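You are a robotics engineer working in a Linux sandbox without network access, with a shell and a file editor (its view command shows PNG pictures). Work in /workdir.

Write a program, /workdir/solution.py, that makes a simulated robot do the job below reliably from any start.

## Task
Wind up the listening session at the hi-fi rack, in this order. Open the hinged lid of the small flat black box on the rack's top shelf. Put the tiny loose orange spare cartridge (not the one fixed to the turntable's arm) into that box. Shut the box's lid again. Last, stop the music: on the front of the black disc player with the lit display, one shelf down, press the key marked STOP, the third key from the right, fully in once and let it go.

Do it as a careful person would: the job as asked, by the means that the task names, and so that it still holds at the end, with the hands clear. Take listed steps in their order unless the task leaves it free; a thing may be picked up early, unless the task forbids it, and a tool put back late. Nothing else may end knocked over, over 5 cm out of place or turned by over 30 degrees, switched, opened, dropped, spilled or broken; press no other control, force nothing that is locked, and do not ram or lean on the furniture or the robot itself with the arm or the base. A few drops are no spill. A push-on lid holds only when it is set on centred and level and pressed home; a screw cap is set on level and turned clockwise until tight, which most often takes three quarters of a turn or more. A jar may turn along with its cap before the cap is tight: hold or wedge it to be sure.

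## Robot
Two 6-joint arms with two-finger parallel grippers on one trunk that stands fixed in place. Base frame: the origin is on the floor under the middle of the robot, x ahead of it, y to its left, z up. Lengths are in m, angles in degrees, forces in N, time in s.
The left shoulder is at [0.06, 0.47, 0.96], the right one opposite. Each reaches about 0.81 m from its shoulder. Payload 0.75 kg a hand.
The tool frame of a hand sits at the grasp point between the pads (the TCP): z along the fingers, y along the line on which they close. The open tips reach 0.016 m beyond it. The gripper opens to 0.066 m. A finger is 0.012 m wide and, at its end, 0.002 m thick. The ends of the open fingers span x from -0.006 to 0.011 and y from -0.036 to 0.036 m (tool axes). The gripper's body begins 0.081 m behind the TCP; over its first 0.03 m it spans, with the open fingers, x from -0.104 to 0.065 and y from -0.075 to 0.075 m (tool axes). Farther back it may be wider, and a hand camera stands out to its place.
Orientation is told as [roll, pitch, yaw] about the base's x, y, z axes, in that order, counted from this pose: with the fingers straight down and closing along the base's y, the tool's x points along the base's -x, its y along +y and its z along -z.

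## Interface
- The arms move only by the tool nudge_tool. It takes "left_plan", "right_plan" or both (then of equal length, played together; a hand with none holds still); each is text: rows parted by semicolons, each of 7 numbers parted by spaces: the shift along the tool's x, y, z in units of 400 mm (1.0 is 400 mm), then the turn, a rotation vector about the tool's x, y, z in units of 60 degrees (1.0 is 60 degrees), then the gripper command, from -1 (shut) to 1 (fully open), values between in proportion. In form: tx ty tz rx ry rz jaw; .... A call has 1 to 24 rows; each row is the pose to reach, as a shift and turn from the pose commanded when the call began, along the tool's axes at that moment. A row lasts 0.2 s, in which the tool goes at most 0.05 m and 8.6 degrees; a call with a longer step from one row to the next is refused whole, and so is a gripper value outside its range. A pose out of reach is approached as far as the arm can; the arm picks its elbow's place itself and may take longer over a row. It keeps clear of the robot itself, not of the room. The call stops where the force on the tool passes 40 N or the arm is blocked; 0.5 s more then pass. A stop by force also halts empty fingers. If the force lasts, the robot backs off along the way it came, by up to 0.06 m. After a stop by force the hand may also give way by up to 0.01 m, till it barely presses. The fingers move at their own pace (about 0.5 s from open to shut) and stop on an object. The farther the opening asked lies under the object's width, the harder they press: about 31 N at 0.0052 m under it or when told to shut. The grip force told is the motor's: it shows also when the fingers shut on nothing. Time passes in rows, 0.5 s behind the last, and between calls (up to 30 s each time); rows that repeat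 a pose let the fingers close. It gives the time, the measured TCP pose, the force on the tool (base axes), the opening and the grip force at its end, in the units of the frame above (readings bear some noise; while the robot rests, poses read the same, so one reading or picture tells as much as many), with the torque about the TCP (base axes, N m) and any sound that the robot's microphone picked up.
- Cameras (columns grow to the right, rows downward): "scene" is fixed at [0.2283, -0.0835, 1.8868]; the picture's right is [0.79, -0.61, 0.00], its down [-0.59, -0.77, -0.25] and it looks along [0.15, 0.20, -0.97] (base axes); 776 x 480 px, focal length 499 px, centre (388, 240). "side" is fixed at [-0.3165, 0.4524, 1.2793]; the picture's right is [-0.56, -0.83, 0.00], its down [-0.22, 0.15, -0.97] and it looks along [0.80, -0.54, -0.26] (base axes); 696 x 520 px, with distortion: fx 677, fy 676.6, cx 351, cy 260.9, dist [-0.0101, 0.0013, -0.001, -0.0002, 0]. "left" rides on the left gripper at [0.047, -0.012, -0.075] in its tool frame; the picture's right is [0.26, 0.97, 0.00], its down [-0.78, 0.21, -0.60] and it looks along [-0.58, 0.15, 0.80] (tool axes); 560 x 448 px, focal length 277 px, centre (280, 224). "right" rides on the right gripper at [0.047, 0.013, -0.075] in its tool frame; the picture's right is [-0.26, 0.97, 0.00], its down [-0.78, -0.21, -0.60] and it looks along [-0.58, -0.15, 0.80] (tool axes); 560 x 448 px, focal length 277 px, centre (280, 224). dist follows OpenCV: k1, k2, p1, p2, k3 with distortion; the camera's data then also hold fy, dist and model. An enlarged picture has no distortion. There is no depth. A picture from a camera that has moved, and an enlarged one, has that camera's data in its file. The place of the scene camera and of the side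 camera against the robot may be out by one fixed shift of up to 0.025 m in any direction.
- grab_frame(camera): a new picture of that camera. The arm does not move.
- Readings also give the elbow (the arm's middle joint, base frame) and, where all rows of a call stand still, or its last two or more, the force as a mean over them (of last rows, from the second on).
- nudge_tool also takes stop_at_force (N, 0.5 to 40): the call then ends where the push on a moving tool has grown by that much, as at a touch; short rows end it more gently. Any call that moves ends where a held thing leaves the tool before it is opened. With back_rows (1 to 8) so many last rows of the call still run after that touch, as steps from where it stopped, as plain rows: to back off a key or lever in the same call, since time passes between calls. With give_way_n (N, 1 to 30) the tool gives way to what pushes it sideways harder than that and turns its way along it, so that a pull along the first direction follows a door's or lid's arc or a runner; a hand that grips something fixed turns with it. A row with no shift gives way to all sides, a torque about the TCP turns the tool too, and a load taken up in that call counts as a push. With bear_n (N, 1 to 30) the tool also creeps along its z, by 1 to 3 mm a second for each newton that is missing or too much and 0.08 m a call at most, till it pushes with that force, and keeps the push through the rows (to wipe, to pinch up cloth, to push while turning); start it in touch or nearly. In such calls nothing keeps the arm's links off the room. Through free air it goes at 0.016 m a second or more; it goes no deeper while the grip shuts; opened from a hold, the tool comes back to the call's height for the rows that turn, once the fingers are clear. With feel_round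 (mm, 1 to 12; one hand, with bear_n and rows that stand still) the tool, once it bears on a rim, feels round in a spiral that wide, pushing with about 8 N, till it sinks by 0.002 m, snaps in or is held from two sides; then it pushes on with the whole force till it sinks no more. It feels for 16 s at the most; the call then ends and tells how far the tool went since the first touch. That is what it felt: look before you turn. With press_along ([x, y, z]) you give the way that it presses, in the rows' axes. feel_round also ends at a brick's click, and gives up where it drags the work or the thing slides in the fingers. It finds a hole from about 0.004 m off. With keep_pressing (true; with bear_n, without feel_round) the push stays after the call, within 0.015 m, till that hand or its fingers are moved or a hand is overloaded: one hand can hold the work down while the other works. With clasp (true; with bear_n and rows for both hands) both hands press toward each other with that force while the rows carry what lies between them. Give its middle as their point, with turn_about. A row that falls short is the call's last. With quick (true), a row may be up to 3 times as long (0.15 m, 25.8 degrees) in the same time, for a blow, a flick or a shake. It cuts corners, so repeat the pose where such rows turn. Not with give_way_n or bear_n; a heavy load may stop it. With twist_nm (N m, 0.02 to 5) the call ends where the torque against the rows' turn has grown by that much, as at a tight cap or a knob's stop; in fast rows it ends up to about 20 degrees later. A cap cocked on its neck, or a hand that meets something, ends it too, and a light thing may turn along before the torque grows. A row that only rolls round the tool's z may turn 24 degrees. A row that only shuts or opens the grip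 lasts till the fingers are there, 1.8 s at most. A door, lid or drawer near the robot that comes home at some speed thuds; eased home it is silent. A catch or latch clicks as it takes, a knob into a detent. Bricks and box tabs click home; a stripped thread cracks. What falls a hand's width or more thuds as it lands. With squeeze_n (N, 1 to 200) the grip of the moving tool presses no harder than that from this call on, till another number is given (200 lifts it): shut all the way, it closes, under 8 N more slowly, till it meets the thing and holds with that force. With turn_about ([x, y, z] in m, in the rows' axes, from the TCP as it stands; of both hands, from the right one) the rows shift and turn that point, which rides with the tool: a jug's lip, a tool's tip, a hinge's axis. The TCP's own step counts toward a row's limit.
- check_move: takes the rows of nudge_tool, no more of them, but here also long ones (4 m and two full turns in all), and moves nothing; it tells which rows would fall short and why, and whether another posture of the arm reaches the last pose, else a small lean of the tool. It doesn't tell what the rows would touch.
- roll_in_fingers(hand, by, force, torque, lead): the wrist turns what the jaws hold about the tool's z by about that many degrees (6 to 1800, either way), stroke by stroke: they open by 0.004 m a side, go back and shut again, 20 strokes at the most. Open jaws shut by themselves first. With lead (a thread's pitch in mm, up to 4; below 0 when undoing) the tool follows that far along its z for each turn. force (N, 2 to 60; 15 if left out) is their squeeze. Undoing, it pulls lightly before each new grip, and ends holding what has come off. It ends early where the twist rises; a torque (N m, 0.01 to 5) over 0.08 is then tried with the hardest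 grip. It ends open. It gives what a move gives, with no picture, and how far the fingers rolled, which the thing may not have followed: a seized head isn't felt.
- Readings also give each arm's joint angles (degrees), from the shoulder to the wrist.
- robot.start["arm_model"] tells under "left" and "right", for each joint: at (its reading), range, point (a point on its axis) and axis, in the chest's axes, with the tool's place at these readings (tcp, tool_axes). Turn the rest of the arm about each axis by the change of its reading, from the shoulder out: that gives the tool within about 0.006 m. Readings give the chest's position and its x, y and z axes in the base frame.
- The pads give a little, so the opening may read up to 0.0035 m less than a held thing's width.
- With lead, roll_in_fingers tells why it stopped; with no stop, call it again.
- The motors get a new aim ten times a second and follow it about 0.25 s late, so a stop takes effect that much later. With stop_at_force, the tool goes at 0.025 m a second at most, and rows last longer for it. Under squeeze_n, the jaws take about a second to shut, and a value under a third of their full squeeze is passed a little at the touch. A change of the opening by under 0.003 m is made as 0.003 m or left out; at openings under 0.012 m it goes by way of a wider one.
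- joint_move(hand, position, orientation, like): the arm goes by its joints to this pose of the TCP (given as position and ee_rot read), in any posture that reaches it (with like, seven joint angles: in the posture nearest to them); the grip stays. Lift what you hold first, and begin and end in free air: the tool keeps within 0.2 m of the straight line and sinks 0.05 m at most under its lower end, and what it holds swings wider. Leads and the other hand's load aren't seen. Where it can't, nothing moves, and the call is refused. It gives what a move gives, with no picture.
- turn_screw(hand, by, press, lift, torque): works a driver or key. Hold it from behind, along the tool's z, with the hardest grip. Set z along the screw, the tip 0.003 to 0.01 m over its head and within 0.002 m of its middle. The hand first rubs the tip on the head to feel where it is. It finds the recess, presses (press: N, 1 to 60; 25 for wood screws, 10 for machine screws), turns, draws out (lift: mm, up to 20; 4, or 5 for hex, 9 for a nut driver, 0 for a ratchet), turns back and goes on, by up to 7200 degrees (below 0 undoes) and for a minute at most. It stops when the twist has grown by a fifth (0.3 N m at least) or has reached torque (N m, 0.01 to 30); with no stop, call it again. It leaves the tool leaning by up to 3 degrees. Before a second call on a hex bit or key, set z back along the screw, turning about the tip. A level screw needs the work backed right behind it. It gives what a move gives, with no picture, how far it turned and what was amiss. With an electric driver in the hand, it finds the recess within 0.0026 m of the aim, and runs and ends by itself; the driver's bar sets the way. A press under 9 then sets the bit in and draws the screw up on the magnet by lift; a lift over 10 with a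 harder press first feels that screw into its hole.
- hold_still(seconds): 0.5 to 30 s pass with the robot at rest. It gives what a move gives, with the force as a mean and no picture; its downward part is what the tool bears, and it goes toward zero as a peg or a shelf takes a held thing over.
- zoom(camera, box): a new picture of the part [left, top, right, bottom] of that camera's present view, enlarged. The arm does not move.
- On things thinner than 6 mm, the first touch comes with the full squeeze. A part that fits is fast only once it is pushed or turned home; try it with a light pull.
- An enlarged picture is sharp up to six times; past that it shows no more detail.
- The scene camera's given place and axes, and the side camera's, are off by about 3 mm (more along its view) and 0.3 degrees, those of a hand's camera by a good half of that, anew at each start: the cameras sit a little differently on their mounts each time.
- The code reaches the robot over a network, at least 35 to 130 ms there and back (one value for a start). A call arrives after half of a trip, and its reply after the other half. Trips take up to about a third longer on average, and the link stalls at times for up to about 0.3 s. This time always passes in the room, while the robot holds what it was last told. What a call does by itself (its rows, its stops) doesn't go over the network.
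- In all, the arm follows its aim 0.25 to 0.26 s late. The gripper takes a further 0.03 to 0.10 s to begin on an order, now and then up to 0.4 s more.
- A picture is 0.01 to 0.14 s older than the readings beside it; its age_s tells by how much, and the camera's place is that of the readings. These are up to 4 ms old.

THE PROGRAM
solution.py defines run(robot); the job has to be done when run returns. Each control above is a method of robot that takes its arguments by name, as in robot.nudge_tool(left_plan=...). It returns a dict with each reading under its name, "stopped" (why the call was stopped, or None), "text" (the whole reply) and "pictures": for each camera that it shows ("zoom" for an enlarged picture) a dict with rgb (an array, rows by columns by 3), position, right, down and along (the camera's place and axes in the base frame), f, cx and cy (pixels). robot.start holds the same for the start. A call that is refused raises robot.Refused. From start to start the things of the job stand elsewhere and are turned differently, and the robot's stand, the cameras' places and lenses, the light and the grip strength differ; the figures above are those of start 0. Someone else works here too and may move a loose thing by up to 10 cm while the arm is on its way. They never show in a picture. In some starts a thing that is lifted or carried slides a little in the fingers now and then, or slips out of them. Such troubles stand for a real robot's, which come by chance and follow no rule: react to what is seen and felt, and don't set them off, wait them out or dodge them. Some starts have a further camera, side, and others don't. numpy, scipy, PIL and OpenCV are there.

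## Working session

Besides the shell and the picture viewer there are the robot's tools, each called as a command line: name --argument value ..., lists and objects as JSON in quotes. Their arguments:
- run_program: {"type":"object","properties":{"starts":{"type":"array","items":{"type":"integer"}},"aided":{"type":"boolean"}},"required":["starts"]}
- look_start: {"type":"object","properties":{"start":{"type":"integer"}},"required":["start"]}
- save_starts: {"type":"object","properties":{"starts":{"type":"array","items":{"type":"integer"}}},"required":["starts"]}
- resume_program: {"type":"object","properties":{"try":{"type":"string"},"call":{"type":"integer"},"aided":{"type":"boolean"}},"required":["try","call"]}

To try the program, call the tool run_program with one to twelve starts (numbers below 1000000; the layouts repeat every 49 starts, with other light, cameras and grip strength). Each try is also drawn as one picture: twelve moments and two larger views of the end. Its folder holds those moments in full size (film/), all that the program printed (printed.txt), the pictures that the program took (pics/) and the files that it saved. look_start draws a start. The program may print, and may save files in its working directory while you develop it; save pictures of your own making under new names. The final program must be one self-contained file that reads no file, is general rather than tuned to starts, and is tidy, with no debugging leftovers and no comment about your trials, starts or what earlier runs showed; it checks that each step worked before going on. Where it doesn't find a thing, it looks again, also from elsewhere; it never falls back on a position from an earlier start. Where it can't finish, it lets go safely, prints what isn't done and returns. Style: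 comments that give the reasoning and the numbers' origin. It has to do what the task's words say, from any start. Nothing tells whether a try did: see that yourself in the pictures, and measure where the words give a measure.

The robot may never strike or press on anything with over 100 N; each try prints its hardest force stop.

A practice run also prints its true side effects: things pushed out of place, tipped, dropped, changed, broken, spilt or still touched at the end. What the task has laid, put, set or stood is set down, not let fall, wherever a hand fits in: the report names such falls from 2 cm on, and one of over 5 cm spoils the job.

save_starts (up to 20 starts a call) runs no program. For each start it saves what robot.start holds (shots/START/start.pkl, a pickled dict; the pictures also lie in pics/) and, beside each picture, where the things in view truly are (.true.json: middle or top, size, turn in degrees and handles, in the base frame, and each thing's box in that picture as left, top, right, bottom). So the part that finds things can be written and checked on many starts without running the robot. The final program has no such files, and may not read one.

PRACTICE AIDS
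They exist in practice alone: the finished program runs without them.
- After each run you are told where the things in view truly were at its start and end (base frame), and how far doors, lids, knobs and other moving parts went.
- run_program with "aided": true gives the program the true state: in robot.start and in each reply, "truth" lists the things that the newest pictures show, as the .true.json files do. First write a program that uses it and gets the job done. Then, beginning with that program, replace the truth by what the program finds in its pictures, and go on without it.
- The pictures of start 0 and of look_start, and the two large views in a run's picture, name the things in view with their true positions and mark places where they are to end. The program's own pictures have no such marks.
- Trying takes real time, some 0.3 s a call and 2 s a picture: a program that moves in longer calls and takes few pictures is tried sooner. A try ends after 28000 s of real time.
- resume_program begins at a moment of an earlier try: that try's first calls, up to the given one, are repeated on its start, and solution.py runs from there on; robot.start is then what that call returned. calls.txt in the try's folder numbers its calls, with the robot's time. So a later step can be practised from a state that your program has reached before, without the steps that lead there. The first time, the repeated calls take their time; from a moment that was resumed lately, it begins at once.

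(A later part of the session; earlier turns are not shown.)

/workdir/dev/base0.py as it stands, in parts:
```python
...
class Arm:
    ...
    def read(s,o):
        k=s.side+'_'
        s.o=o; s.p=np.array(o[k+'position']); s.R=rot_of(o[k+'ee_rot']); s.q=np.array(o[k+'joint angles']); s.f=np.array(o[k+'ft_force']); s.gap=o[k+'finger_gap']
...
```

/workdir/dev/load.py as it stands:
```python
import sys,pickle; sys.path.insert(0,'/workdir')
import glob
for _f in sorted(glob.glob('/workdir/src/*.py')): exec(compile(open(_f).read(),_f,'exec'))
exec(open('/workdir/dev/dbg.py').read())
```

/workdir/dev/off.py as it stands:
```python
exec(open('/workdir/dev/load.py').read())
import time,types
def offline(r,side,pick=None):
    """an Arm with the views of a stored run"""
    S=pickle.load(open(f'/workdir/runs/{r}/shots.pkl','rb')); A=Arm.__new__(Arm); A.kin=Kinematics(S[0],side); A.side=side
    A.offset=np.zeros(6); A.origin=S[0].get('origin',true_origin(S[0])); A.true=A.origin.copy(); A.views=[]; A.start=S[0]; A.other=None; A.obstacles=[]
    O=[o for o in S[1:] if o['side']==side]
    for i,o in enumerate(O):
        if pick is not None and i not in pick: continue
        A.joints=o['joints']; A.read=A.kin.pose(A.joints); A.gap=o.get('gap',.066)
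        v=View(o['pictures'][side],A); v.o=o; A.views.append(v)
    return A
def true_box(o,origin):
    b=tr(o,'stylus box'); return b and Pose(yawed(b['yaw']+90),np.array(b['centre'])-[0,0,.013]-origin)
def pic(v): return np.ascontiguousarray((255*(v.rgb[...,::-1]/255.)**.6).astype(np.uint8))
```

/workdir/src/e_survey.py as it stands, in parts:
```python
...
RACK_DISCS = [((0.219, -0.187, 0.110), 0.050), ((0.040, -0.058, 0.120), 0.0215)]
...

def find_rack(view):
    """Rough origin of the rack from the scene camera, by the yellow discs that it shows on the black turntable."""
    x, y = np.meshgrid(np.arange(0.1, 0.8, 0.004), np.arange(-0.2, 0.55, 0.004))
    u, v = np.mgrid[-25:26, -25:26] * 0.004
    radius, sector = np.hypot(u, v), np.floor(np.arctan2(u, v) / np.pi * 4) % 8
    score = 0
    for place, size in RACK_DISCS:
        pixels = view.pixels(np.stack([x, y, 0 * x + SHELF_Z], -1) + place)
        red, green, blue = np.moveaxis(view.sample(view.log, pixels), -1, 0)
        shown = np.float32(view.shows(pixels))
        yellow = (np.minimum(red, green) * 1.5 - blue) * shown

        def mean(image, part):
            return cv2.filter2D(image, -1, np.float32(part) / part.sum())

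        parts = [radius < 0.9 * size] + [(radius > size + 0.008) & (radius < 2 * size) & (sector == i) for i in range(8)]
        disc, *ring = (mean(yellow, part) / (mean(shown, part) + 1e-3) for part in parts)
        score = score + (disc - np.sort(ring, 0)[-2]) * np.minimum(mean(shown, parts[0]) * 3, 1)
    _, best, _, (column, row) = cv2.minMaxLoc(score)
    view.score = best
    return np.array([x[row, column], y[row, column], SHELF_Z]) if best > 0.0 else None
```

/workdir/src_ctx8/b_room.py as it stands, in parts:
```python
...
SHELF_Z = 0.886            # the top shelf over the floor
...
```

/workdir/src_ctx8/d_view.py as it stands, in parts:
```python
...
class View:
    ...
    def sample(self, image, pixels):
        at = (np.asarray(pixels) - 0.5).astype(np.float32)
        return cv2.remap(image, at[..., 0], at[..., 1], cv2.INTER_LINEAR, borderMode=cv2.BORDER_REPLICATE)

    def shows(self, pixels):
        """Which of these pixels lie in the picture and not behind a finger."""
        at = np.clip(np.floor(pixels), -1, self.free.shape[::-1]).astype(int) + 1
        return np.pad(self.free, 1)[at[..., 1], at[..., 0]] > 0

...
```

```bash
cd /workdir; sed -n 1,370p src/h_job.py
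```

```text
# ---------------------------------------------------------------- the job

TIPS = np.array([0.002, 0, TIP_Z])        # between the fingertips, in the tool's frame
TIPS_LOW = np.array([0.008, 0, TIP_Z])    # their edge that comes down first on a slant

# Places of the fingertips with heading, dip and roll. They show the rack from all the ways that
# the hands will work from, and keep 5 cm from it, as its place is known only to 3 cm at first.
SURVEY = {
    "left": [(-0.08, 0.05, 0.28, 0, 75, 0), (-0.10, -0.10, 0.20, -30, 70, 0), (-0.10, 0.02, 0.13, -20, 42, 0),
             (-0.06, 0.12, 0.20, -20, 70, 0), (-0.05, 0.12, 0.15, -45, 50, 0), (0.04, 0.14, 0.13, -95, 50, 0),
             (0.05, 0.18, 0.09, -90, 10, -90)],
    "right": [(-0.08, -0.45, 0.28, 0, 75, 0), (-0.09, -0.30, 0.23, 30, 65, 0), (-0.10, -0.38, 0.14, -15, 55, 0),
              (-0.09, -0.25, 0.08, 25, 38, 0), (-0.09, -0.36, 0.09, 0, 40, -50), (-0.09, -0.36, 0.07, 0, 40, 0)]}

# The low looks see under the plinth, the high ones behind the box and over the shelf's ends.
CARTRIDGE_LOOKS = {
    "left": [(-0.09, -0.20, 0.12, -30, 50), (-0.10, -0.04, 0.10, -10, 45), (-0.10, -0.10, 0.20, -30, 70),
             (-0.08, 0.05, 0.22, -10, 72)],
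    "right": [(-0.10, -0.40, 0.10, 0, 45), (-0.09, -0.25, 0.10, 25, 45), (-0.09, -0.30, 0.23, 30, 65),
              (-0.08, -0.45, 0.22, 0, 72)]}

LANE_X, LANE_Y = (0.0, 0.05), 0.074            # here the box's corners pass the plinth, and it can't tip off the shelf
AT_WALL = Pose(yawed(-90), [0.05, 0.066, 0])    # the box with its hinge toward the plinth
CRACK_Z, CRACK_GAP = 0.017, 0.017    # of the fingertips on the front wall; the upper one then lifts the lip by 9 mm
GRIP_Z = 0.0075    # of the fingertips on the cartridge: their lowest corner then just clears the shelf
STRIP_X = -0.021    # the strip of shelf before the plinth, 12 mm from its edge where it is narrowest
STAND_OFF = 0.018    # from the keys, while the hand gets there
CARRY = 0.010      # it is carried this low, so that it comes to no harm if it slips


def tips_at(place, heading, dip, roll=0, point=TIPS):
    return with_point_at(place, aim(heading, dip, roll), point)


def on_lid(place, z, heading, roll=0):
    return tips_at([place[0], place[1], z], heading, 65, roll, TIPS_LOW)


def edgewise(x, y, z, dip, gap=0.0):
    """The hand on edge and pointing at the plinth's side, with its lower fingertip at this place."""
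    return tips_at([x, y, z], -90, dip, -90, TIPS + gap / 2 * Y)


def box_solids(box, lid):
    """The box as cuboids to keep clear of: one if it is shut, else its walls and its lid."""
    x, y = BOX_LONG / 2, BOX_WIDE / 2
    if lid == 0:
        return [(box, (-x, -y, 0), (x, y, LID_Z))]
    return [(box, (-x, -y, 0), (x, WALL - y, RIM_Z)), (box, (-x, y - WALL, 0), (x, y, RIM_Z)),
            (box, (-x, -y, 0), (WALL - x, y, RIM_Z)), (box, (x - WALL, -y, 0), (x, y, RIM_Z)),
            (box @ lid_frame(lid), (-LID_LONG, -y, 0), (0, y, LID_Z - RIM_Z))]


class Job:
    def __init__(self, robot):
        self.robot = robot
        self.left, self.right = Arm(robot, "left"), Arm(robot, "right")
        self.left.other, self.right.other = self.right, self.left
        self.box = self.box_home = self.cartridge = None
        self.lid = 0

    # ------------------------------------------------------------ looking round

    def look_round(self):
        self.left.origin = self.right.origin = self.seek_rack()
        self.survey(self.left, 0.04)
        self.left.park()
        self.right.origin = self.left.origin
        self.survey(self.right, 0.02)
        self.right.park()

    def seek_rack(self):
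        for swing in (0, 0.5, -0.4):    # radians outward at the shoulders, in case an arm hides it
            for arm, out in ((self.left, 1), (self.right, -1)):
                arm.follow(joint_line(arm.goal, arm.rest + [out * swing, 0, 0, 0, 0, 0]))
            origin = find_rack(View(self.robot.grab_frame(camera="scene")["pictures"]["scene"]))
            if origin is not None:
                return origin
        raise Failed("the rack isn't seen")

    def survey(self, arm, reach):
        for _ in self.tour(arm, SURVEY[arm.side]):
            pass
        calibrate(arm, reach)

    def tour(self, arm, places, room=FREE_AIR):
        """Pictures from those of these places that the arm gets to."""
        for x, y, z, *angles in places:
            q = arm.posture(tips_at([x, y, z], *angles))
            if q is not None and arm.clearance(q) > room:
                arm.go(q, jaw=OPEN)
                yield arm.look()

    # ------------------------------------------------------------ moving the box

    def note_box(self, box, lid=0):
        self.box, self.lid = box, lid
        self.left.obstacles = self.right.obstacles = box_solids(box, lid)

    def seek_box(self):
        """Find the shut box anywhere beside the turntable."""
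        for view in self.tour(self.left, [(-0.04, 0.10, 0.18, -25, 68), (0.04, 0.13, 0.18, -40, 68),
                                          (-0.12, 0.06, 0.18, -20, 68), (0.04, 0.16, 0.15, -80, 68)], 0.015):
            found = find_box(view, Pose(np.eye(3), [(self.left.pose @ TIPS)[0] + 0.08, 0.05, 0]), 0.17)
            if found:
                return self.note_box(*found)
        raise Failed("the box isn't seen")

    def hover_over_box(self, heading):
        """Bring the fingertips just over the lid, and make sure that the box is still there."""
        arm = self.left
        for _ in range(5):
            arm.go(on_lid(self.box.p - 0.015 * yawed(heading)[:, 0], LID_Z + 0.025, heading), jaw=0.058)
            expected, found = self.box, find_box(arm.look(), self.box, 0.07)
            if found is None:
                self.seek_box()
                continue
            self.note_box(*found)
            if self.box.apart(expected)[0] < 0.02:
                return
        raise Failed("the box isn't seen under the hand")

    def bring_box(self, goal, near, straight):
        """Drag the shut box with two fingertips on its lid till it is this near (m, degrees) to a pose.

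        The tips are too close together to twist it on the spot against the shelf's friction,
        but while it slides it turns with them, by some 80 %. So it is turned on a zigzag.
        """
        for _ in range(12):
            heading = -66 - np.clip(wrap(goal.yaw - self.box.yaw), -50, 50) / 2
            self.hover_over_box(heading)
            box, rest = self.box, wrap(goal.yaw - self.box.yaw)
            self.box_home = self.box_home or box
            if abs(rest) < straight and box.apart(goal)[0] < near:
                return True
            angle, way = np.clip(1.25 * rest, -52, 52) if abs(rest) >= straight / 2 else 0, []
            if abs(angle) > 12:
                first, passes = int(box.p[0] < np.mean(LANE_X)), int(np.ceil(abs(angle) / 17.5))
                way = [(np.array([box.p[0], LANE_Y, 0]), 0)]
                way += [(np.array([LANE_X[(first + i) % 2], LANE_Y, 0]), angle * (i + 1) / passes) for i in range(passes)]
            if abs(rest) < 36:    # the box trails the tips by some 4 mm
                step = goal.p - (way[-1][0] if way else box.p)
                way.append((goal.p + 0.004 * step / max(np.linalg.norm(step), 0.004), angle))
            self.stroke(heading, way)
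        return False

    def stroke(self, heading, way):
        """Press on the middle of the lid, and go through these places and turns."""
        arm, box = self.left, self.box
        self.feel_lid(heading)
        sunk = LID_Z - 0.009    # the arm gives 1 to 2 N a millimetre
        place, turned = way[-1]
        roll = -2.5 * np.sign(turned)    # the soft wrist would otherwise roll off the finger that has to push
        arm.slide([on_lid(box.p, sunk, heading)] + [on_lid(p, sunk, heading + a, roll) for p, a in way],
                  step=0.008, angle=4)
        arm.ease()
        arm.slide([arm.pose.shifted(0.025 * Z)])
        self.note_box(Pose(yawed(box.yaw + 0.8 * turned), place))

    def feel_lid(self, heading):
        """Come down till the fingertips no longer follow. That gives the rack's height better than the pictures do."""
        arm, height = self.left, np.inf
        arm.slide([on_lid(self.box.p, LID_Z + 0.008, heading)], step=0.008)
        for z in LID_Z - np.arange(0.004, 0.02, 0.004):
            arm.slide([on_lid(self.box.p, z, heading)], step=0.008)
            before, height = height, (arm.pose @ TIPS_LOW)[2]
            if before - height < 0.002:
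                arm.origin = arm.origin + np.clip(before - LID_Z, -0.005, 0.005) * Z
                return

    # ------------------------------------------------------------ the lid

    def open_lid(self):
        """The box is too wide to grip and too light to stay put under a pull on its lid. So it is turned
        with its hinge to the plinth, which holds it while two fingertips spread the lid from the body."""
        if self.box is None:
            self.seek_box()
        # A stiff catch needs more push (N, as read) for the friction to hold. The pitch works from -2 to -6 degrees.
        for push, dip in ((26, -4), (29, -4), (32, -3), (32, -5.5), (32, -2), (33, -4), (33, -7)):
            self.bring_lid_down()
            if not self.bring_box(AT_WALL, 0.012, 8):
                raise Failed("the box doesn't follow the fingers")
            wall = self.crack_lid(push, dip)
            if abs(wall - BOX_LONG) < 0.012 and any(self.get_under_lid(wall) for _ in range(2)):
                self.left.origin = self.left.origin + (wall - BOX_LONG) * Y    # touch is surer than the pictures
                self.raise_lid()
            if self.look_into_box():
                return
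        raise Failed("the lid doesn't open")

    def crack_lid(self, push, dip):
        """Push the box to the plinth with the lower fingertip, which sticks to the wall by friction, and
        lift the lid's lip out of its catch with the upper one. Gives the y at which the wall was felt."""
        arm, x, front = self.left, self.box.p[0], (self.box @ (-BOX_LONG / 2 * X))[1]
        arm.go(edgewise(x, front + 0.034, CRACK_Z, dip), jaw=0)    # pointing up keeps the upper tip off the wall
        arm.slide([edgewise(x, front + 0.012, CRACK_Z, dip)], step=0.008)
        arm.true_up()
        drift = 0
        for y in BOX_LONG - np.arange(0.010, 0.045, 0.004):    # the outstretched arm gives only 0.6 N a millimetre
            if arm.slide([edgewise(x - drift, y, CRACK_Z, dip)], step=0.005):
                y += 0.005    # the force passed the robot's limit
                break
            tip = arm.pose @ TIPS
            if arm.force[1] > push or np.linalg.norm(arm.force) > 36 or tip[1] < BOX_LONG - 0.012:
                break
            drift += 0.6 * (tip[0] - x)    # the wrist swerves, which would use up the friction
        wall = (arm.pose @ TIPS)[1]
        for gap in (0.023, 0.028, 0.033):    # the further the jaws are sent, the harder they spread
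            arm.slide([edgewise(x - drift, y, CRACK_Z, dip, CRACK_GAP)], step=0.004, jaw=gap)
            if arm.gap > 0.0205:    # 7 mm to the lip, 4 mm till the catch lets go, and the rest for slip
                break
        arm.slide([edgewise(x, BOX_LONG + 0.018, CRACK_Z, dip, CRACK_GAP)], step=0.008)
        return wall

    def get_under_lid(self, wall):
        """Touch the wall again, lift the freed lid by its lip, and dip the hand about the lower tip.

        The upper tip can only go in if the lid has come up; else it pushes the lower one 8 mm off the wall, not 3.
        """
        arm, x = self.left, self.box.p[0]
        arm.slide([edgewise(x, wall + 0.015, CRACK_Z, -2)], step=0.004, jaw=0)
        arm.slide([edgewise(x, wall - 0.010, CRACK_Z, -2)], step=0.005)
        arm.slide([edgewise(x, wall - 0.010, CRACK_Z + 0.001, 0, CRACK_GAP)], step=0.004, jaw=CRACK_GAP)
        arm.slide([edgewise(x, wall - 0.005, CRACK_Z + 0.002, 25, CRACK_GAP)], step=0.004, angle=4)
        if (arm.pose @ (TIPS + CRACK_GAP / 2 * Y))[1] < wall + 0.0055:
            return True
        arm.slide([edgewise(x, wall + 0.03, CRACK_Z, 15, CRACK_GAP)], step=0.006, jaw=0.012)
        return False

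    def raise_lid(self):
        """With the upper fingertip under it, swing the lid up and lay it flat against the plinth.

        The last push is under the plinth's top edge, so that a gap for a finger stays between lid and cover.
        """
        arm, x, gap = self.left, self.box.p[0], 0.045
        arm.slide([edgewise(x, BOX_LONG, 0.017, 35, 0.030)], step=0.004, angle=4, jaw=0.030)
        arm.slide([edgewise(x, BOX_LONG + 0.002, 0.017, 35, gap)], step=0.004, jaw=gap)
        arm.slide([edgewise(x, BOX_LONG + 0.007, z, 35, gap) for z in (0.019, RIM_Z + 0.011)], step=0.006)    # over the wall
        arm.slide([edgewise(x, y, z, 33, -gap) for y, z in ((0.080, 0.081), (0.055, 0.090))], step=0.007)
        arm.slide([edgewise(x, y, z, 36, -0.02) for y, z in ((0.030, 0.085), (0.014, 0.072), (0.003, 0.070))],
                  step=0.006, jaw=0.02)
        arm.slide([edgewise(x, 0.03, 0.075, 36, -0.02), edgewise(x, 0.10, 0.11, 30, -0.02)])
        self.note_box(Pose(AT_WALL.R, [x, 0.068, 0]), 90)

    def look_into_box(self):
        """Look at the box from the side; gives that picture if its lid is up, else None."""
        x = self.box.p[0]
        for view in self.tour(self.left, [(x - 0.10, 0.08, 0.16, -20, 62), (x - 0.09, 0.08, 0.10, -20, 50),
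                                          (x - 0.13, 0.09, 0.19, -15, 68)], 0.015):
            found = find_box(view, self.box, 0.11, lids=range(0, 33, 8))    # further up, the label faces away
            if found:
                return self.note_box(*found)
            box = find_open_box(view, self.box, 0.11)
            lid = lid_angle(view, box) if box else 0
            if lid:
                self.note_box(box, lid)
                return view if lid > 78 else None
        return self.seek_box()

    def shut_lid(self):
        """Shut it, and put the box back. A stiff catch is pressed home there, where the shelf backs the lip."""
        heard = len(self.left.sounds)
        self.bring_lid_down()
        self.put_box_back()
        for _ in range(2):
            if not self.left.clicked(heard):
                self.press_lid(self.box @ ((0.012 - BOX_LONG / 2) * X))
                self.put_box_back()
        if not self.left.clicked(heard):
            raise Failed("the lid's catch doesn't click")

    def bring_lid_down(self):
        for _ in range(4):
            if self.lid == 0:
                return
            if self.lid > 35:
                self.lower_lid()
            self.press_lid([self.box.p[0], SHELF_LEFT - 0.010])    # any further out, the box would tip
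            self.look_into_box()
        raise Failed("the lid doesn't come down")

    def lower_lid(self):
        """Hook the fingers behind the lid's top and bring it down.

        Between an upright lid and the cover there is barely room for one fingertip, which may land on the
        lid's edge instead. That drags it too, but would jam further down. So the hook is then set anew.
        """
        if self.lid > 80:
            self.sweep_lid([(self.lid, 0.140), (self.lid, 0.114), (72, 0.113), (72, 0.140)], 0.032)
            self.note_box(self.box, 73)
        hook = self.lid + 10
        arc = zip(np.linspace(hook, 30, 6), np.linspace(0.108, 0.098, 6))    # inward: that pins the light box
        self.sweep_lid([(hook, 0.140), *arc], 0)
        self.left.ease()
        self.left.slide([self.left.pose.shifted(0.015 * Z - 0.05 * self.left.pose.R[:, 2])], step=0.01)
        self.note_box(self.box, 28)

    def sweep_lid(self, places, gap):
        """Take the upper fingertip through places 6 mm behind the lid, given by its angle and the radius."""
        arm = self.left

        def behind(angle, radius, lean):
            _, y, z = self.box @ lid_frame(angle) @ (-radius, 0, LID_Z - RIM_Z + 0.006)
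            R = turn(-np.radians(lean) * Y) @ aim(-90, np.clip(angle - 20, 28, 58), -90)
            return with_point_at([self.box.p[0], max(y, -0.004), z], R, TIPS - gap / 2 * Y)    # the cover is at -0.0075

        for lean in (0, 12, 24):    # toward the robot, for more reach
            poses = [behind(*place, lean) for place in places]
            q = arm.posture(poses[0].shifted(0.012 * (Y + Z)))
            if q is not None and arm.track(poses, q) is not None:
                break
        arm.go(q, jaw=gap)
        arm.slide(poses[:1], step=0.008)
        arm.true_up()
        arm.slide(poses[1:], step=0.006)

    def press_lid(self, place):
        """Press down on the lid here, in steps, till its catch clicks."""
        arm = self.left
        arm.go(on_lid(place, LID_Z + 0.025 + 0.09 * np.tan(np.radians(self.lid)), -76), jaw=0.02)
        heard = len(arm.sounds)
        for z in LID_Z - np.arange(0.002, 0.045, 0.004):
            stopped = arm.slide([on_lid(place, z, -76)], step=0.006)
            missed = (arm.pose @ TIPS_LOW)[2] < RIM_Z - 0.002
            if stopped or missed or arm.clicked(heard) or np.linalg.norm(arm.force) > 33:
                break
        arm.ease()
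        arm.slide([arm.pose.shifted(0.03 * Z)])
        self.note_box(self.box)

    def put_box_back(self):
        """Back to where it stood: it counts as in place within 5 cm and 30 degrees."""
        self.bring_box(self.box_home, 0.012, 10)
        distance, angle = self.box.apart(self.box_home)
        if distance > 0.04 or angle > 25:
            raise Failed("the box doesn't go back to its place")

    # ------------------------------------------------------------ the cartridge

    def seek_cartridge(self, arm):
        """Look along the shelf, beginning with this arm's camera."""
        for arm in (arm, arm.other):
            arm.other.park()
            for view in self.tour(arm, CARTRIDGE_LOOKS[arm.side], 0.015):
                self.cartridge = find_cartridge(view)
                if self.cartridge:
                    return
        raise Failed("the cartridge isn't seen")

    def stow_cartridge(self):
        seen = (find_cartridge(view) for view in self.right.views + self.left.views)
        self.cartridge, arm = next(filter(None, seen), None), self.left
        for _ in range(12):
            if self.cartridge is None:
                self.seek_cartridge(arm)
            plan = self.plan_move(self.cartridge)
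            if plan is None:    # seemingly out of reach: see whether it really lies there
                self.cartridge, arm = None, arm.other
                continue
            arm, heading, dip, poses = plan
            if not self.pick(arm, heading, dip):
                continue
            self.carry(arm, poses)
            self.cartridge = Pose(yawed(poses[-1].yaw), poses[-1] @ TIPS)    # the next pick checks on this
            if self.cartridge.p[1] > 0:
                view = self.look_into_box()
                if view and holds_cartridge(view, self.box):
                    return
```

```bash
cd /workdir; sed -n 371,710p src/h_job.py; cat mk.sh sm.sh dev/full.py dev/trace.py dev/dbg.py
```

```text
                self.cartridge = view and find_cartridge(view)
                if not view:
                    self.open_lid()
        raise Failed("the cartridge doesn't get into the box")

    def plan_move(self, cartridge):
        """The next move with the cartridge: the arm, the heading and dip of its grip, and the poses; or None."""
        x, y, _ = cartridge.p
        planners = [(self.left, self.plan_to_box), (self.right, self.plan_relay)] if x < 0 or y > 0 else []
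        if x > -0.016 and y < 0:
            planners += [(arm, plan_pull) for arm in ((self.right, self.left) if y < -0.2 else (self.left, self.right))]
        for arm, planner in planners:
            arm.other.park()
            plan = planner(arm, cartridge)
            if plan:
                return arm, *plan
        return None

    def plan_to_box(self, arm, cartridge):
        """A grip, and the poses that carry the cartridge from there into the box; or None."""
        y = cartridge.p[1]
        low, high = GRIP_Z + CARRY, RIM_Z + 0.02
        inside = self.box.p[:2] + (0.006, 0.012)    # leaves the slanting fingers most room between the walls
        beside = [min(-0.03, self.box.p[0] - 0.08), inside[1] - 0.01]
        for heading, dip, q in grips(arm, cartridge):
            # Only a steeper hand fits into the box. Tilted by under 35 degrees, the cartridge settles flat.
            steep = [(h, d) for d in (62, 55, 68) for h in (-30, -20, -45) if d - dip <= 35]
            free = [(h, d) for h in (15, 0, -15, -30, -45, -60) for d in (27, 36, 45, 55, 65, 72)]
            stations = [(lifted(cartridge), None)]
            if y < -0.05:
                stations += [((STRIP_X, y + 0.04, low), None), ((-0.023, -0.005, low), free)]
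            stations += [((*beside, low + 0.003), free), ((*beside, high), free), ((*inside, high), steep),
                         ((*inside, WALL + 0.009), None)]
            poses = find_way(arm, q, (heading, dip), stations, set())
            if poses:
                return heading, dip, poses
        return None

    def plan_relay(self, arm, cartridge):
        """A grip, and poses that set the cartridge down where the other hand gets it; or None."""
        y = cartridge.p[1]
        for heading, dip, q in grips(arm, cartridge):
            plans = []
            for to in np.arange(-0.04, y + 0.02, -0.025):
                ends = [(h, dip) for h in (0, 15, -15, 30)
                        if next(grips(arm.other, Pose(yawed(h), [STRIP_X, to, 0])), None)]
                stations = [(lifted(cartridge), None), ((STRIP_X, to, GRIP_Z + CARRY), ends),
                            ((STRIP_X, to, GRIP_Z - 0.001), None)]
                poses = find_way(arm, q, (heading, dip), stations, set())
                if poses:
                    plans.append((heading, dip, poses))
            if plans:
                return plans[len(plans) // 2]    # well within the reach of both
        return None

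    def pick(self, arm, heading, dip):
        """Look again from close by, as it may have been moved, and take it; tells whether it is held."""
        expected = self.cartridge
        arm.go(way_to_grip(expected, heading, dip)[0], jaw=OPEN)
        self.cartridge = find_cartridge(arm.look())
        if self.cartridge is None or np.linalg.norm((self.cartridge.p - expected.p)[:2]) > 0.012:
            return False
        way = way_to_grip(self.cartridge, heading, dip)
        if not arm.reaches(way[1:]):
            return False
        arm.slide(way[1:2], step=0.008, jaw=0.05)
        arm.true_up()
        arm.slide(way[2:], step=0.006)
        arm.set_jaw(0)
        if arm.gap > 0.010:    # it is 16 mm wide, and the pads give 3.5 mm
            return True
        arm.set_jaw(0.05)
        arm.slide(way[-2::-1], step=0.008)
        self.cartridge = find_cartridge(arm.look())
        return False

    def carry(self, arm, poses):
        """Carry and set down. The robot ends a move by itself if the thing slips out."""
        stopped = arm.slide(poses[:-1], step=0.012)
        if not stopped and arm.gap > 0.010:
            arm.true_up()
            arm.slide(poses[-1:], step=0.006)
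        self.let_go(arm)

    def let_go(self, arm):
        arm.set_jaw(max(arm.gap + 0.014, 0.03))
        arm.ease()
        arm.slide([over(arm.pose)], step=0.008)

    # ------------------------------------------------------------ the key

    def press_stop(self):
        arm = self.right
        self.left.park()
        way = self.plan_to_key()
        arm.go(way[0], jaw=0)
        arm.true_up()
        try:
            self.thread(way)
            # Without a click the key wasn't pressed, so another try is no second press.
            if not any(self.press_key(self.seek_key(way[-1]) + miss * Z, way[-1]) for miss in (0, 0.004, -0.004)):
                raise Failed("the STOP key doesn't click")
        finally:
            self.back_out(way)

    def thread(self, way):
        """Follow the way in. In a narrow slot, shift it away from whichever side stops the hand."""
        arm, stops, first = self.right, 0, 0
        shift = -0.002    # the robot keeps clear of its own table, but not of the shelf
        while first < len(way) - 1:
            stopped = arm.slide([pose.shifted(shift * X) for pose in way[first:-1][:3]], step=0.008, angle=4)
            if not stopped:
                first += 3
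                continue
            stops += 1
            if stops > 5:
                raise Failed("the hand doesn't get under the shelf")
            shift += 0.0025 if stopped == FELL_SHORT else -0.0025    # of its own table; else it met the shelf
            first = max(nearest(way, arm.pose) - 1, 0)
        arm.slide(way[-1:], step=0.008)

    def back_out(self, way):
        """Where the slot is tight the hand may jam on its way up, so it then rests under the shelf, touching nothing."""
        arm = self.right
        back = way[nearest(way, arm.pose)::-1]
        path = arm.track(back, arm.goal + arm.offset, 0.008, 4, spare=0.2)
        if path is None:
            return
        room = arm.clearance(path, 0)
        roomy = np.argmax(room > 0.009)
        tight = np.flatnonzero(room[roomy:] < 0.008)
        if len(tight):
            arm.follow(path[:roomy + tight[0]])
        elif not arm.follow(path):
            arm.park()

    def press_key(self, key, stand_off):
        """Push the key home in one move, as it might click twice if the hand wavered; tells whether it clicked."""
        arm, heard = self.right, len(self.right.sounds)

        def at(depth, R=stand_off.R):    # the arm droops as it pushes, so the aim rises
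            return before_key(key + 0.35 * depth * Z, -depth, R)

        arm.slide([at(-0.017)], step=0.006)
        for depth in (-0.011, -0.007):    # the joints now lag as they will in the push
            arm.slide([at(depth)], step=0.004)
            arm.true_up()
        for depth in (0.011, 0.018, 0.026):    # the arm gives 1 to 2 N a millimetre, the key takes some 3 N
            if arm.slide([at(depth)], step=0.004) or arm.clicked(heard) or arm.force[0] < -30:
                break
        # A steep fingertip can catch in the key's face, and a hard pull would shake the player.
        # Swinging the hand about the tip lays the finger's root on the panel, which eases the tip out.
        home, side = (arm.pose @ TIPS)[0], np.sign(stand_off.R[0, 1])
        for R in (stand_off.R, aim(35 * side, 55, 90 * side), aim(45 * side, 55, 90 * side)):
            if arm.reaches([at(-0.005, R)]):
                arm.slide([at(-0.005, R)], step=0.004, angle=4)
            if (arm.pose @ TIPS)[0] < home - 0.0045:
                break
        arm.slide([arm.pose_at(arm.goal + arm.offset).shifted(-0.005 * X), stand_off], step=0.008, angle=4)
        return arm.clicked(heard)

    def plan_to_key(self):
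        """The roomiest way found from free air to just before the key. The hand points square at it if it can."""
        arm, slants, plans = self.right, [], []
        for angles in product((0, 20), range(25, 62, 3), (-90, 90)):
            q = arm.posture(before_key(STOP_KEY, 0.01, aim(*angles)))
            if q is not None and arm.track([before_key(STOP_KEY, -0.03, aim(*angles))], q) is not None:
                slants.append((min(arm.clearance(q, fingers=False), 0.022) - 1e-4 * (5 * angles[0] + angles[1]), angles))
        for (_, angles), y in product(sorted(slants, reverse=True)[:4], (STOP_KEY[1], -0.30, SHELF_MIDDLE)):
            way = way_under_shelf(arm, y, *angles)
            q = arm.posture(way[0])
            path = None if q is None else arm.track(way, q)
            if path is not None:
                plans.append((np.sort(arm.clearance(path, 0))[:8].mean(), way))
                if plans[-1][0] > 0.014:
                    break
        room, way = max(plans, key=lambda plan: plan[0], default=(-1, None))
        if room < -0.003:
            raise Failed("the STOP key is out of reach")
        return way

    def seek_key(self, stand_off):
        for aside, down in ((0.022, 0.010), (0.032, 0.006), (0.014, 0.014)):    # so that it shows past the fingers
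            self.right.slide([stand_off.shifted(-aside * stand_off.R[:, 0] - down * Z)], step=0.008)
            key = find_stop_key(self.right.look())
            if key is not None:
                return key
        raise Failed("the STOP key isn't seen")


def nearest(poses, pose):
    return int(np.argmin([other.apart(pose)[0] for other in poses]))


def before_key(key, distance, R):
    """The hand on edge with axes R, and the upper corner of its shut fingertips this far before a key."""
    return with_point_at(key - distance * X, R, TIPS + 0.002 * np.sign(R[0, 1]) * Y)


def way_under_shelf(arm, y, heading, dip, roll):
    """Poses that take the hand from free air through the slot between the robot's table and the top shelf to the key.

    The slot can be narrower than the rails are long, so they go through one end at a time. This is the
    roomiest way on a grid of the hand's x, z and dip, in the plane at this y.
    """
    goal = before_key(STOP_KEY, STAND_OFF, aim(heading, dip, roll))
    pitch, rails, dips = 0.002, np.array([0, 0, -0.095]), np.arange(dip - 9, 116, 3)
    xs, zs = np.arange(-0.40, 0.12, pitch), np.arange(-0.34, 0.34, pitch)
    plane = np.stack(np.meshgrid(xs, [y], zs, indexing="ij"), -1)[:, 0]
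    distance, room = np.float32(room_distance(plane + arm.origin, arm.origin)), []
    for angle in dips:
        outline = np.zeros((141, 141), np.uint8)
        for part in HAND_PARTS + [SHUT_FINGERS]:
            side_view = ((part - rails) @ aim(heading, angle, roll).T)[:, [2, 0]]
            cv2.polylines(outline, [cv2.convexHull(np.int32(np.round(side_view / pitch + 70)))], True, 1)
        room.append(cv2.erode(distance, outline)[70:-70, 70:-70])
    cost = (np.clip(room, -0.005, 0.03) + 0.006) ** -2
    nodes = np.arange(cost.size).reshape(cost.shape)
    a, b = (np.concatenate([np.delete(nodes, end, axis).ravel() for axis in range(3)]) for end in (0, -1))
    graph = coo_matrix((cost.flat[a] + cost.flat[b], (a, b)), shape=(cost.size, cost.size))
    goal_at_y = goal.shifted((y - STOP_KEY[1]) * Y)
    x, y, z = goal_at_y @ rails
    end = nodes[3, np.abs(xs[70:] - x).argmin(), np.abs(zs[70:] - z).argmin()]
    total, before = dijkstra(graph, directed=False, indices=end, return_predecessors=True)
    path = [min(nodes[:, :, -1].ravel(), key=total.__getitem__)]
    while path[-1] != end:
        path.append(before[path[-1]])
    i, j, k = np.unravel_index(np.pad(path, 3, "edge"), cost.shape)
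    steps = [np.convolve(values, np.ones(7) / 7, "valid")[::4] for values in (dips[i], xs[70 + j], zs[70 + k])]
    way = [with_point_at([x, y, z], aim(heading, angle, roll), rails) for angle, x, z in zip(*steps)]
    return way + [goal_at_y, goal]


def over(grip):
    """Where the hand comes from and goes to: back along the fingers and a little up."""
    return grip.shifted(0.018 * Z - 0.025 * grip.R[:, 2])


def way_to_grip(cartridge, heading, dip):
    """Poses from a close look at the cartridge down to a grip on it. Under the plinth, the way is level."""
    x, y, _ = cartridge.p
    level = max(x + 0.012, 0) if y < 0 else 0
    front = [x - level, y - level * np.tan(np.radians(heading)), GRIP_Z]
    before = tips_at(front, heading, dip)
    look = over(tips_at(front, heading, max(dip, 36)))    # any flatter, the camera is too low to tell the distance
    return [look, before.toward(over(before), 0.5), before, tips_at([x, y, GRIP_Z], heading, dip)]


def lifted(cartridge):
    """Where the fingertips go first with it: a little up, and out from under the plinth if it lies there."""
    x, y, _ = cartridge.p
    return min(x, -0.018) if y < 0.02 else x, y, GRIP_Z + CARRY


def passable(arm, q, poses, gap, room=0.004):
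    """Postures from q through these poses, if nothing but the shelf under the fingers comes near; else None."""
    path = arm.track(poses, q)
    if path is None or arm.clearance(path, gap, ["shelf"]).min() < room:
        return None
    return path if arm.clearance(path, fingers=False).min() > 0.007 else None


def grips(arm, cartridge, dips=(20, 27, 36, 45, 52), room=0.004):
    """Ways to take the cartridge, best first: heading, dip and the posture on it.

    Steeper than some 50 degrees the back of the hand meets the cover. The closing fingers
    turn the cartridge straight, so they need not be quite square to it.
    """
    square = (cartridge.yaw + 45) % 90 - 45
    options = [(abs(miss) + 0.7 * abs(dip - 45) + 0.1 * abs(side + miss), side + miss, dip)
               for side in (square - 90, square, square + 90) for miss in range(-24, 25, 8)
               for dip in dips if abs(side + miss) < 55]
    for _, heading, dip in sorted(options):
        way = way_to_grip(cartridge, heading, dip)[::-1]
        q = arm.posture(way[0])
        if q is not None and passable(arm, q, way, 0.05, room) is not None:
            yield heading, dip, q


def plan_pull(arm, cartridge):
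    """A flat grip, and poses that draw the cartridge out from under the plinth; or None.

    The tapering fingers get some 20 mm under it. Aimed further, they just come to rest against its edge.
    """
    out = [[STRIP_X, cartridge.p[1], z] for z in (GRIP_Z + 0.001, GRIP_Z - 0.001)]
    for room in (0.004, 0.001, -0.002, -0.005, -0.008):
        for heading, dip, q in grips(arm, cartridge, (12, 20, 27, 36), room):
            poses = [tips_at(place, heading, dip) for place in out]
            if passable(arm, q, poses, 0.03, room) is not None:
                return heading, dip, poses
    return None


def find_way(arm, q, angles, stations, dead_ends):
    """Poses through stations (a place of the fingertips, and its choice of heading and dip), or None.

    The hand turns as little as it can. A station without a choice keeps the angles.
    """
    if not stations:
        return []
    place, choices = stations[0]
    for choice in sorted([angles] if choices is None else choices, key=lambda c: np.hypot(*np.subtract(c, angles))):
        pose = tips_at(place, *choice)
        if (len(stations), choice) in dead_ends or arm.posture(pose, q) is None:
            continue
        path = passable(arm, q, [pose], 0.03)
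        if path is not None:
            rest = find_way(arm, path[-1], choice, stations[1:], dead_ends)
            if rest is not None:
                return [pose] + rest
            dead_ends.add((len(stations), choice))
    return None


def holds_cartridge(view, box):
    """Whether something orange lies between the box's walls, under its rim."""
    places = [box.inv() @ view.on_plane(blob.mean(0), WALL + CARTRIDGE[2] / 2) for blob in orange_blobs(view)]
    return any(abs(x) < BOX_LONG / 2 - WALL and abs(y) < BOX_WIDE / 2 - WALL for x, y, _ in places)


def run(robot):
    job = Job(robot)
    steps = [("look round", job.look_round), ("open the lid", job.open_lid),
             ("put the cartridge into the box", job.stow_cartridge),
             ("shut the lid and put the box back", job.shut_lid), ("press STOP", job.press_stop)]
    for i, (_, step) in enumerate(steps):
        try:
            step()
        except (Failed, robot.Refused) as trouble:
            print(f"Stopped, as {trouble}. Not done: {'; '.join(name for name, _ in steps[i:])}.")
            return
    print("Done.")
#!/bin/bash
cd /workdir; cat src/*.py dev/dbg.py dev/trace.py "$@" > solution.py
#!/bin/bash
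# sm.sh NNN : one-line summaries of the steps of a batch
for d in /workdir/runs/$1_*; do echo "== $(basename $d) $(grep -o 'CAL left.*\]' $d/trace.txt | grep -o '\[[^[]*$') $(tail -1 $d/printed.txt | cut -c1-100)"
python3 - $d <<'PY'
import sys,re
L=open(sys.argv[1]+'/trace.txt').read().split('\n'); out=[]; last=''
for i,l in enumerate(L):
    m=re.search(r'box (-?\d+) (-?\d+) \d+ y(-?\d+) t(\d+) lid (-?[\d.]+)',l)
    if m: last=m
    if 'STOP stopped' in l or 'leant' in l: out.append('!'+l.split(':')[0][:8]+('(lean %s)'%re.search(r'up to (\d+)',l).group(1) if 'leant' in l and re.search(r'up to (\d+)',l) else ''))
    if l.startswith('<<'):
        w=l.split(); n=w[1]
        if n=='hover_over_box': out.append('h(%s,%s,%s)'%last.group(1,2,3) if last else 'h')
        elif n=='crack_lid': out.append('crack %d/%s'%(float(w[2])*1000,last.group(5)))
        elif n in('get_under_lid','pick','press_key'): out.append(n[:9]+('+' if w[2]=='True' else '-'))
        elif n in('raise_lid','lower_lid','press_lid'): out.append('%s(%s,%s,%d)'%(n[:5],last.group(1),last.group(2),float(last.group(5))))
        elif n in('seek_cartridge','plan_relay','seek_box','carry'): out.append(n)
print(*out)
PY
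done

_run=run
def _wrap(name):
    f=getattr(Job,name)
    def g(J,*a,**k):
        t=_time.process_time(); log('>>',name,*[round(x,3) for x in a if isinstance(x,(int,float))]); r=f(J,*a,**k)
        log('<<',name,r if isinstance(r,(bool,np.bool_,float,np.ndarray)) else '','box',J.box and (J.box.p*1000).round(),J.box and round(J.box.yaw),'lid',J.lid,'cart',J.cartridge and ((J.cartridge.p*1000).round(),round(J.cartridge.yaw)),'cpu %.1f'%(_time.process_time()-t)); return r
    setattr(Job,name,g)
for _n in 'open_lid crack_lid get_under_lid lower_lid press_key seek_key raise_lid look_into_box shut_lid press_lid put_box_back seek_cartridge stow_cartridge pick carry press_stop hover_over_box plan_relay plan_move seek_box'.split(): _wrap(_n)
def run(robot):
    begin(robot)
    try: _run(robot)
    finally: dump()

import sys as _sys, time as _time
_LOG=open('trace.txt','w'); LAST={}; MOVES=[]
def log(*a): print(*a,file=_LOG,flush=True)
def true_state(A):
    o=A.reply; b=tr(o,'stylus box'); l=tr(o,'stylus box lid'); c=tr(o,'spare cartridge'); O=LAST.get('origin'); s=''
    if O is None: return s
    mm=lambda v:' '.join('%d'%x for x in np.round((np.array(v)-O)*1000))
    if b: s+='box %s y%d t%d'%(mm(b['centre']),wrap(b['yaw']+90),b['tilt'])
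    if l: s+=' lid %.1f'%l['now']
    k=tr(o,'disc player stop key')
    if k and k['now']>1e-4: s+=' KEY %.1f'%(k['now']*1000)
    if c: s+=' | c %s y%d t%d'%(mm(c['centre']),c['yaw'],c['tilt'])
    return s
def _who():
    f=_sys._getframe(2)
    while f and not isinstance(f.f_locals.get('self'),Job) and f.f_code.co_name not in('run','probe'): f=f.f_back
    return '%s:%d'%(f.f_code.co_name[:12],f.f_lineno) if f else '?'
_send=Arm.send
def _tsend(A,rows,**k):
    j0=A.joints; c0=A.commanded; r=_send(A,rows,**k); P=A.pose; z=P.R[:,2]
    aims=[]; q=j0
    for row in [c0]+rows:
        q2=A.kin.solve(row,q); q=q if q2 is None else q2; aims.append(q)
    MOVES.append((A.side,_who(),j0,np.array(aims),A.joints,r))
    log('%-16s %s n%-2d t%.0f tip %s h%d d%d g%d f %s | %s%s'%(_who(),A.side[0],len(rows),A.reply['clock'],' '.join('%d'%v for v in np.round(P@[0.002,0,TIP_Z]*1000)),np.degrees(np.arctan2(z[1],z[0])),np.degrees(np.arcsin(-z[2])),A.gap*1000,' '.join('%d'%v for v in A.reply[A.side+'_ft_force']),true_state(A),' STOP '+r[:70] if r else ''),' '.join(l for l in A.reply['text'].split('\n') if l and not l.startswith(('left_','right_','chest','clock','stopped','left joints','right joints')))[:160])
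    return r
Arm.send=_tsend
_look=Arm.look
def _tlook(A):
    o=A.robot.grab_frame(camera=A.side); A.views.append(View(o['pictures'][A.side],A)); o=dict(o,side=A.side,joints=A.joints,gap=A.gap,who=_who(),offset=A.offset,origin=A.origin); A.views[-1].o=o; SHOTS.append(o)
    return A.views[-1]
Arm.look=_tlook
_cal=calibrate
def calibrate(A,reach):
    r=_cal(A,reach); log('CAL',A.side,len(A.views),np.degrees(A.offset).round(2),None if LAST.get('origin') is None else ((A.origin-LAST['origin'])*1000).round(1),r); return r
def begin(robot):
    SHOTS.append(dict(robot.start)); LAST['origin']=true_origin(robot.start)
    if LAST['origin'] is None and robot.start.get('truth'): LAST['origin']=true_origin(robot.grab_frame(camera='right'))
    SHOTS[0]['origin']=LAST['origin']
def side_shot(robot,X,r=0.1,cam='side'):
    if cam not in robot.start['pictures']: return
    v=View(robot.start['pictures'][cam]); X=np.array(X)+LAST['origin']; u,w=v.pixels(X); k=v.f*r/np.linalg.norm(X-v.camera.p); H,W=v.rgb.shape[:2]
    b=[max(0,int(u-k*1.3)),max(0,int(w-k)),min(W,int(u+k*1.3)),min(H,int(w+k))]
    if b[2]-b[0]>20 and b[3]-b[1]>20: robot.zoom(camera=cam,box=b)
def dump(): pickle.dump(SHOTS,open('shots.pkl','wb')); pickle.dump(MOVES,open('moves.pkl','wb'))
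def tbox(A):
    b=tr(A.reply,'stylus box'); return Pose(yawed(b['yaw']+90),np.r_[b['centre'][:2],SHELF_Z]-LAST['origin'])

import pickle
np.set_printoptions(precision=4,suppress=True,linewidth=160)
SHOTS=[]
def tr(o,name):
    for t in o.get('truth',[]):
        if t['name']==name: return t
def state(o):
    b=tr(o,'stylus box'); l=tr(o,'stylus box lid')
    return 'box %s yaw %s tilt %s lid %s'%(b and b['centre'],b and b['yaw'],b and b['tilt'],l and l['now'])
def true_origin(o):
    for n,r in (('brass weight',(0.515,0.136)),('disc player stop key',(0.498,-0.158)),('black turntable start key',(0.515,-0.211))):
        if tr(o,n): return np.r_[np.array(tr(o,n)['centre'][:2])-r+[0.478,0.194],SHELF_Z]
def dump(): pickle.dump(SHOTS,open('shots.pkl','wb'))
```

```bash
cd /workdir; cat dev/e34.py; cat dev/e23.py; ls shots | head -50; ls runs | tail -20; cat lib_dev.py | head -40
```

```text
exec(open('/workdir/dev/load.py').read())
from lib_dev import start, rack_d
def wipe(v,O,place,r):
    m=np.zeros(v.free.shape,np.uint8); u=v.pixels(O+place); k=v.f*r/np.linalg.norm(O+place-v.camera.p); cv2.circle(m,tuple(u.astype(int).tolist()),int(k),1,-1); v.free[m>0]=0
for mode in ('all','nolabel','noweight','none'):
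    out=[]
    for n in range(30):
        v=View(start(n)['pictures']['scene']); O=np.r_[rack_d(n)+[.478,.194],.886]
        if mode in('nolabel','none'): wipe(v,O,RACK_DISCS[0][0],.08)
        if mode in('noweight','none'): wipe(v,O,RACK_DISCS[1][0],.06)
        o=find_rack(v); out.append('%d:%.2f(%d,%d)'%(n,v.score,*((o-O)[:2]*1000)))
    print(mode,*out)
exec(open('/workdir/dev/off.py').read())
def views(r,side):
    S=pickle.load(open(f'/workdir/runs/{r}/shots.pkl','rb')); A=offline(r,side,pick=[]); out=[]
    O=[o for o in S[1:] if o['side']==side]
    for o in O:
        A.offset,A.origin=(o['offset'],o['origin']) if np.any(o['offset']) else (O[-1]['offset'],O[-1]['origin']); A.joints=o['joints']; A.read=A.kin.pose(A.joints); A.gap=o['gap']; v=View(o['pictures'][side],A); v.o=o; out.append(v)
    return out
if __name__=='__main__':
    ims=[]
    for r,i in (('029_start5',7),('029_start20',7),('029_start16',7),('028_start8',6)):
        v=views(r,'right')[i]; im,sh=flat_patch(v,Pose(PANEL,STOP_KEY),480,300,0.0001); ims.append(im)
    pickle.dump(ims,open('/tmp/ims.pkl','wb'))
    cv2.imwrite('pics/m.png',np.vstack([np.hstack([cv2.normalize(i,None,0,255,cv2.NORM_MINMAX).astype(np.uint8) for i in ims[k:k+2]]) for k in (0,2)]))
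0
1
10
11
12
13
14
15
16
17
18
19
2
20
21
22
23
24
25
26
27
28
29
3
4
5
6
7
8
9
046_start5
047_start5
048_start5
049_start16
049_start20
049_start22
049_start4
049_start5
049_start8
050_start11
050_start12
050_start14
050_start15
050_start17
050_start19
050_start20
050_start23
051_start14
052_start12
053_start14
import json, pickle, glob, numpy as np
def truth(s):
    T={}
    for f in glob.glob(f'/workdir/shots/{s}/pics/*.true.json'):
        for t in json.load(open(f))['things']:
            T.setdefault(t['name'],t)
    return T
def start(s): return pickle.load(open(f'/workdir/shots/{s}/start.pkl','rb'))
def proj(p,X):
    d=np.atleast_2d(np.array(X,float))-p['position']; z=d@p['along']
    return np.stack([p['cx']+p['f']*(d@p['right'])/z, p['cy']+p['f']*(d@p['down'])/z],-1)
def back(p,uv,z=None,axis=2):
    uv=np.atleast_2d(np.array(uv,float))
    d=np.outer((uv[:,0]-p['cx'])/p['f'],p['right'])+np.outer((uv[:,1]-p['cy'])/p['f'],p['down'])+np.array(p['along'])
    t=(z-p['position'][axis])/d[:,axis]
    return np.array(p['position'])+d*t[:,None]
def corners(t):
    a=np.radians(t['yaw']); R=np.array([[np.cos(a),-np.sin(a),0],[np.sin(a),np.cos(a),0],[0,0,1]])
    s=np.array([[i,j,k] for i in(-.5,.5) for j in (-.5,.5) for k in (-.5,.5)])*t['size']
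    return s@R.T+t['centre']
def loadpic(path):
    import cv2
    p={k:(np.array(v) if isinstance(v,list) else v) for k,v in json.load(open(path.replace('.png','.json'))).items()}
    p['rgb']=cv2.imread(path)[...,::-1].copy(); return p
def rack_d(s):
    T=truth(s)
    for n,r in (('disc player stop key',(0.498,-0.158)),('black turntable start key',(0.515,-0.211)),('brass weight',(0.515,0.136))):
        if n in T: return np.array(T[n]['centre'][:2])-r
```

```bash
cd /workdir; python3 - <<'E'
p='src/e_survey.py'; s=open(p).read()
i=s.index('def find_rack(view):')
s=s[:i]+'''def find_rack(view):
    """Rough origin of the rack from the scene camera, by the yellow discs on the black turntable; or None."""
    x, y = np.meshgrid(np.arange(0.15, 0.75, 0.004), np.arange(-0.15, 0.5, 0.004))    # the arms' reach, and 0.1 more
    u, v = np.mgrid[-25:26, -25:26] * 0.004
    radius, sector = np.hypot(u, v), np.floor(np.arctan2(u, v) / np.pi * 4) % 8

    def mean(image, part):
        return cv2.filter2D(image, -1, np.float32(part) / part.sum())[25:-25, 25:-25]

    score = 0
    for place, size in RACK_DISCS:
        pixels = view.pixels(np.stack([x, y, 0 * x + SHELF_Z], -1) + place)
        red, green, blue = np.moveaxis(view.sample(view.log, pixels), -1, 0)
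        shown = np.float32(view.shows(pixels))
        yellow = (np.minimum(red, green) * 1.5 - blue) * shown
        around = (radius > size + 0.008) & (radius < 2 * size)
        parts = [radius < 0.9 * size] + [around & (sector == i) for i in range(8)]
        disc, *ring = (mean(yellow, part) / (mean(shown, part) + 1e-3) for part in parts)
        score = score + (disc - np.sort(ring, 0)[-2]) * np.minimum(mean(shown, parts[0]) * 3, 1)
    _, best, _, (column, row) = cv2.minMaxLoc(score)
    view.score = best
    if best < 0.0:    # one disc alone scores over this, and other things under it
        return None
    return np.array([x[row + 25, column + 25], y[row + 25, column + 25], SHELF_Z])
'''
open(p,'w').write(s)
E
python3 dev/e34.py
```

```text
all 0:2.04(-7,8) 1:1.66(12,-1) 2:0.77(0,-11) 3:1.66(-11,2) 4:1.96(8,-1) 5:2.08(-1,6) 6:1.79(10,10) 7:0.82(-11,0) 8:2.15(-11,8) 9:1.99(-1,10) 10:2.22(-3,8) 11:2.27(0,0) 12:2.23(0,-7) 13:2.00(-1,6) 14:1.60(0,-7) 15:2.24(-7,10) 16:1.80(2,2) 17:1.92(4,2) 18:1.33(6,2) 19:2.10(-9,-7) 20:1.98(-3,-11) 21:2.11(10,-1) 22:2.11(-5,0) 23:1.97(-5,-1) 24:1.98(-13,-1) 25:1.74(-1,-1) 26:2.16(-5,6) 27:2.12(6,4) 28:2.30(-7,-5) 29:2.08(-1,-5)
nolabel 0:0.86(-15,8) 1:0.74(8,-1) 2:0.45(48,268) 3:0.79(-15,2) 4:0.86(4,2) 5:0.82(-1,6) 6:0.86(10,10) 7:0.12(192,-143) 8:0.87(-11,8) 9:0.86(-1,10) 10:0.91(-3,8) 11:0.87(0,0) 12:0.85(0,-7) 13:0.90(2,2) 14:0.70(-11,-11) 15:0.87(-3,10) 16:0.76(2,2) 17:0.76(0,2) 18:0.88(6,2) 19:0.80(-17,-7) 20:0.82(-3,-11) 21:0.89(2,-1) 22:0.86(-5,0) 23:0.90(-5,-1) 24:0.91(-13,2) 25:0.75(-9,-1) 26:0.81(-5,6) 27:0.81(2,8) 28:0.89(-7,-5) 29:0.83(-1,-9)
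noweight 0:1.19(-11,8) 1:1.00(20,2) 2:0.91(-3,-19) 3:1.02(-3,2) 4:1.15(12,2) 5:1.26(-1,6) 6:0.93(10,10) 7:0.93(-3,-3) 8:1.29(-7,12) 9:1.14(2,14) 10:1.32(-3,4) 11:1.40(0,-3) 12:1.42(4,-11) 13:1.10(-1,6) 14:1.00(4,-7) 15:1.45(-11,6) 16:1.07(6,-5) 17:1.26(8,6) 18:0.49(10,6) 19:1.33(-9,-3) 20:1.15(-3,-11) 21:1.24(10,-1) 22:1.29(2,-3) 23:1.07(-5,-1) 24:1.09(-13,-5) 25:1.05(2,-5) 26:1.34(-5,6) 27:1.34(10,0) 28:1.41(-11,-9) 29:1.27(2,-1)
none 0:0.66(-99,168) 1:0.23(-7,254) 2:0.46(-111,104) 3:0.33(-227,-221) 4:0.43(-119,134) 5:0.15(262,150) 6:0.39(-105,-245) 7:0.15(-19,60) 8:0.29(-167,36) 9:0.20(174,-109) 10:0.47(-155,132) 11:0.24(-11,168) 12:0.34(-103,-7) 13:0.34(-105,142) 14:0.42(-219,-243) 15:0.41(-151,142) 16:0.42(-209,-225) 17:0.47(-179,-181) 18:0.41(318,82) 19:0.36(-141,112) 20:0.31(-115,-283) 21:0.35(-37,130) 22:0.44(-217,-243) 23:0.53(-93,154) 24:0.38(-9,154) 25:0.43(-205,-121) 26:0.39(-177,-205) 27:0.49(-181,-151) 28:0.22(36,-37) 29:0.35(-221,-137)
```

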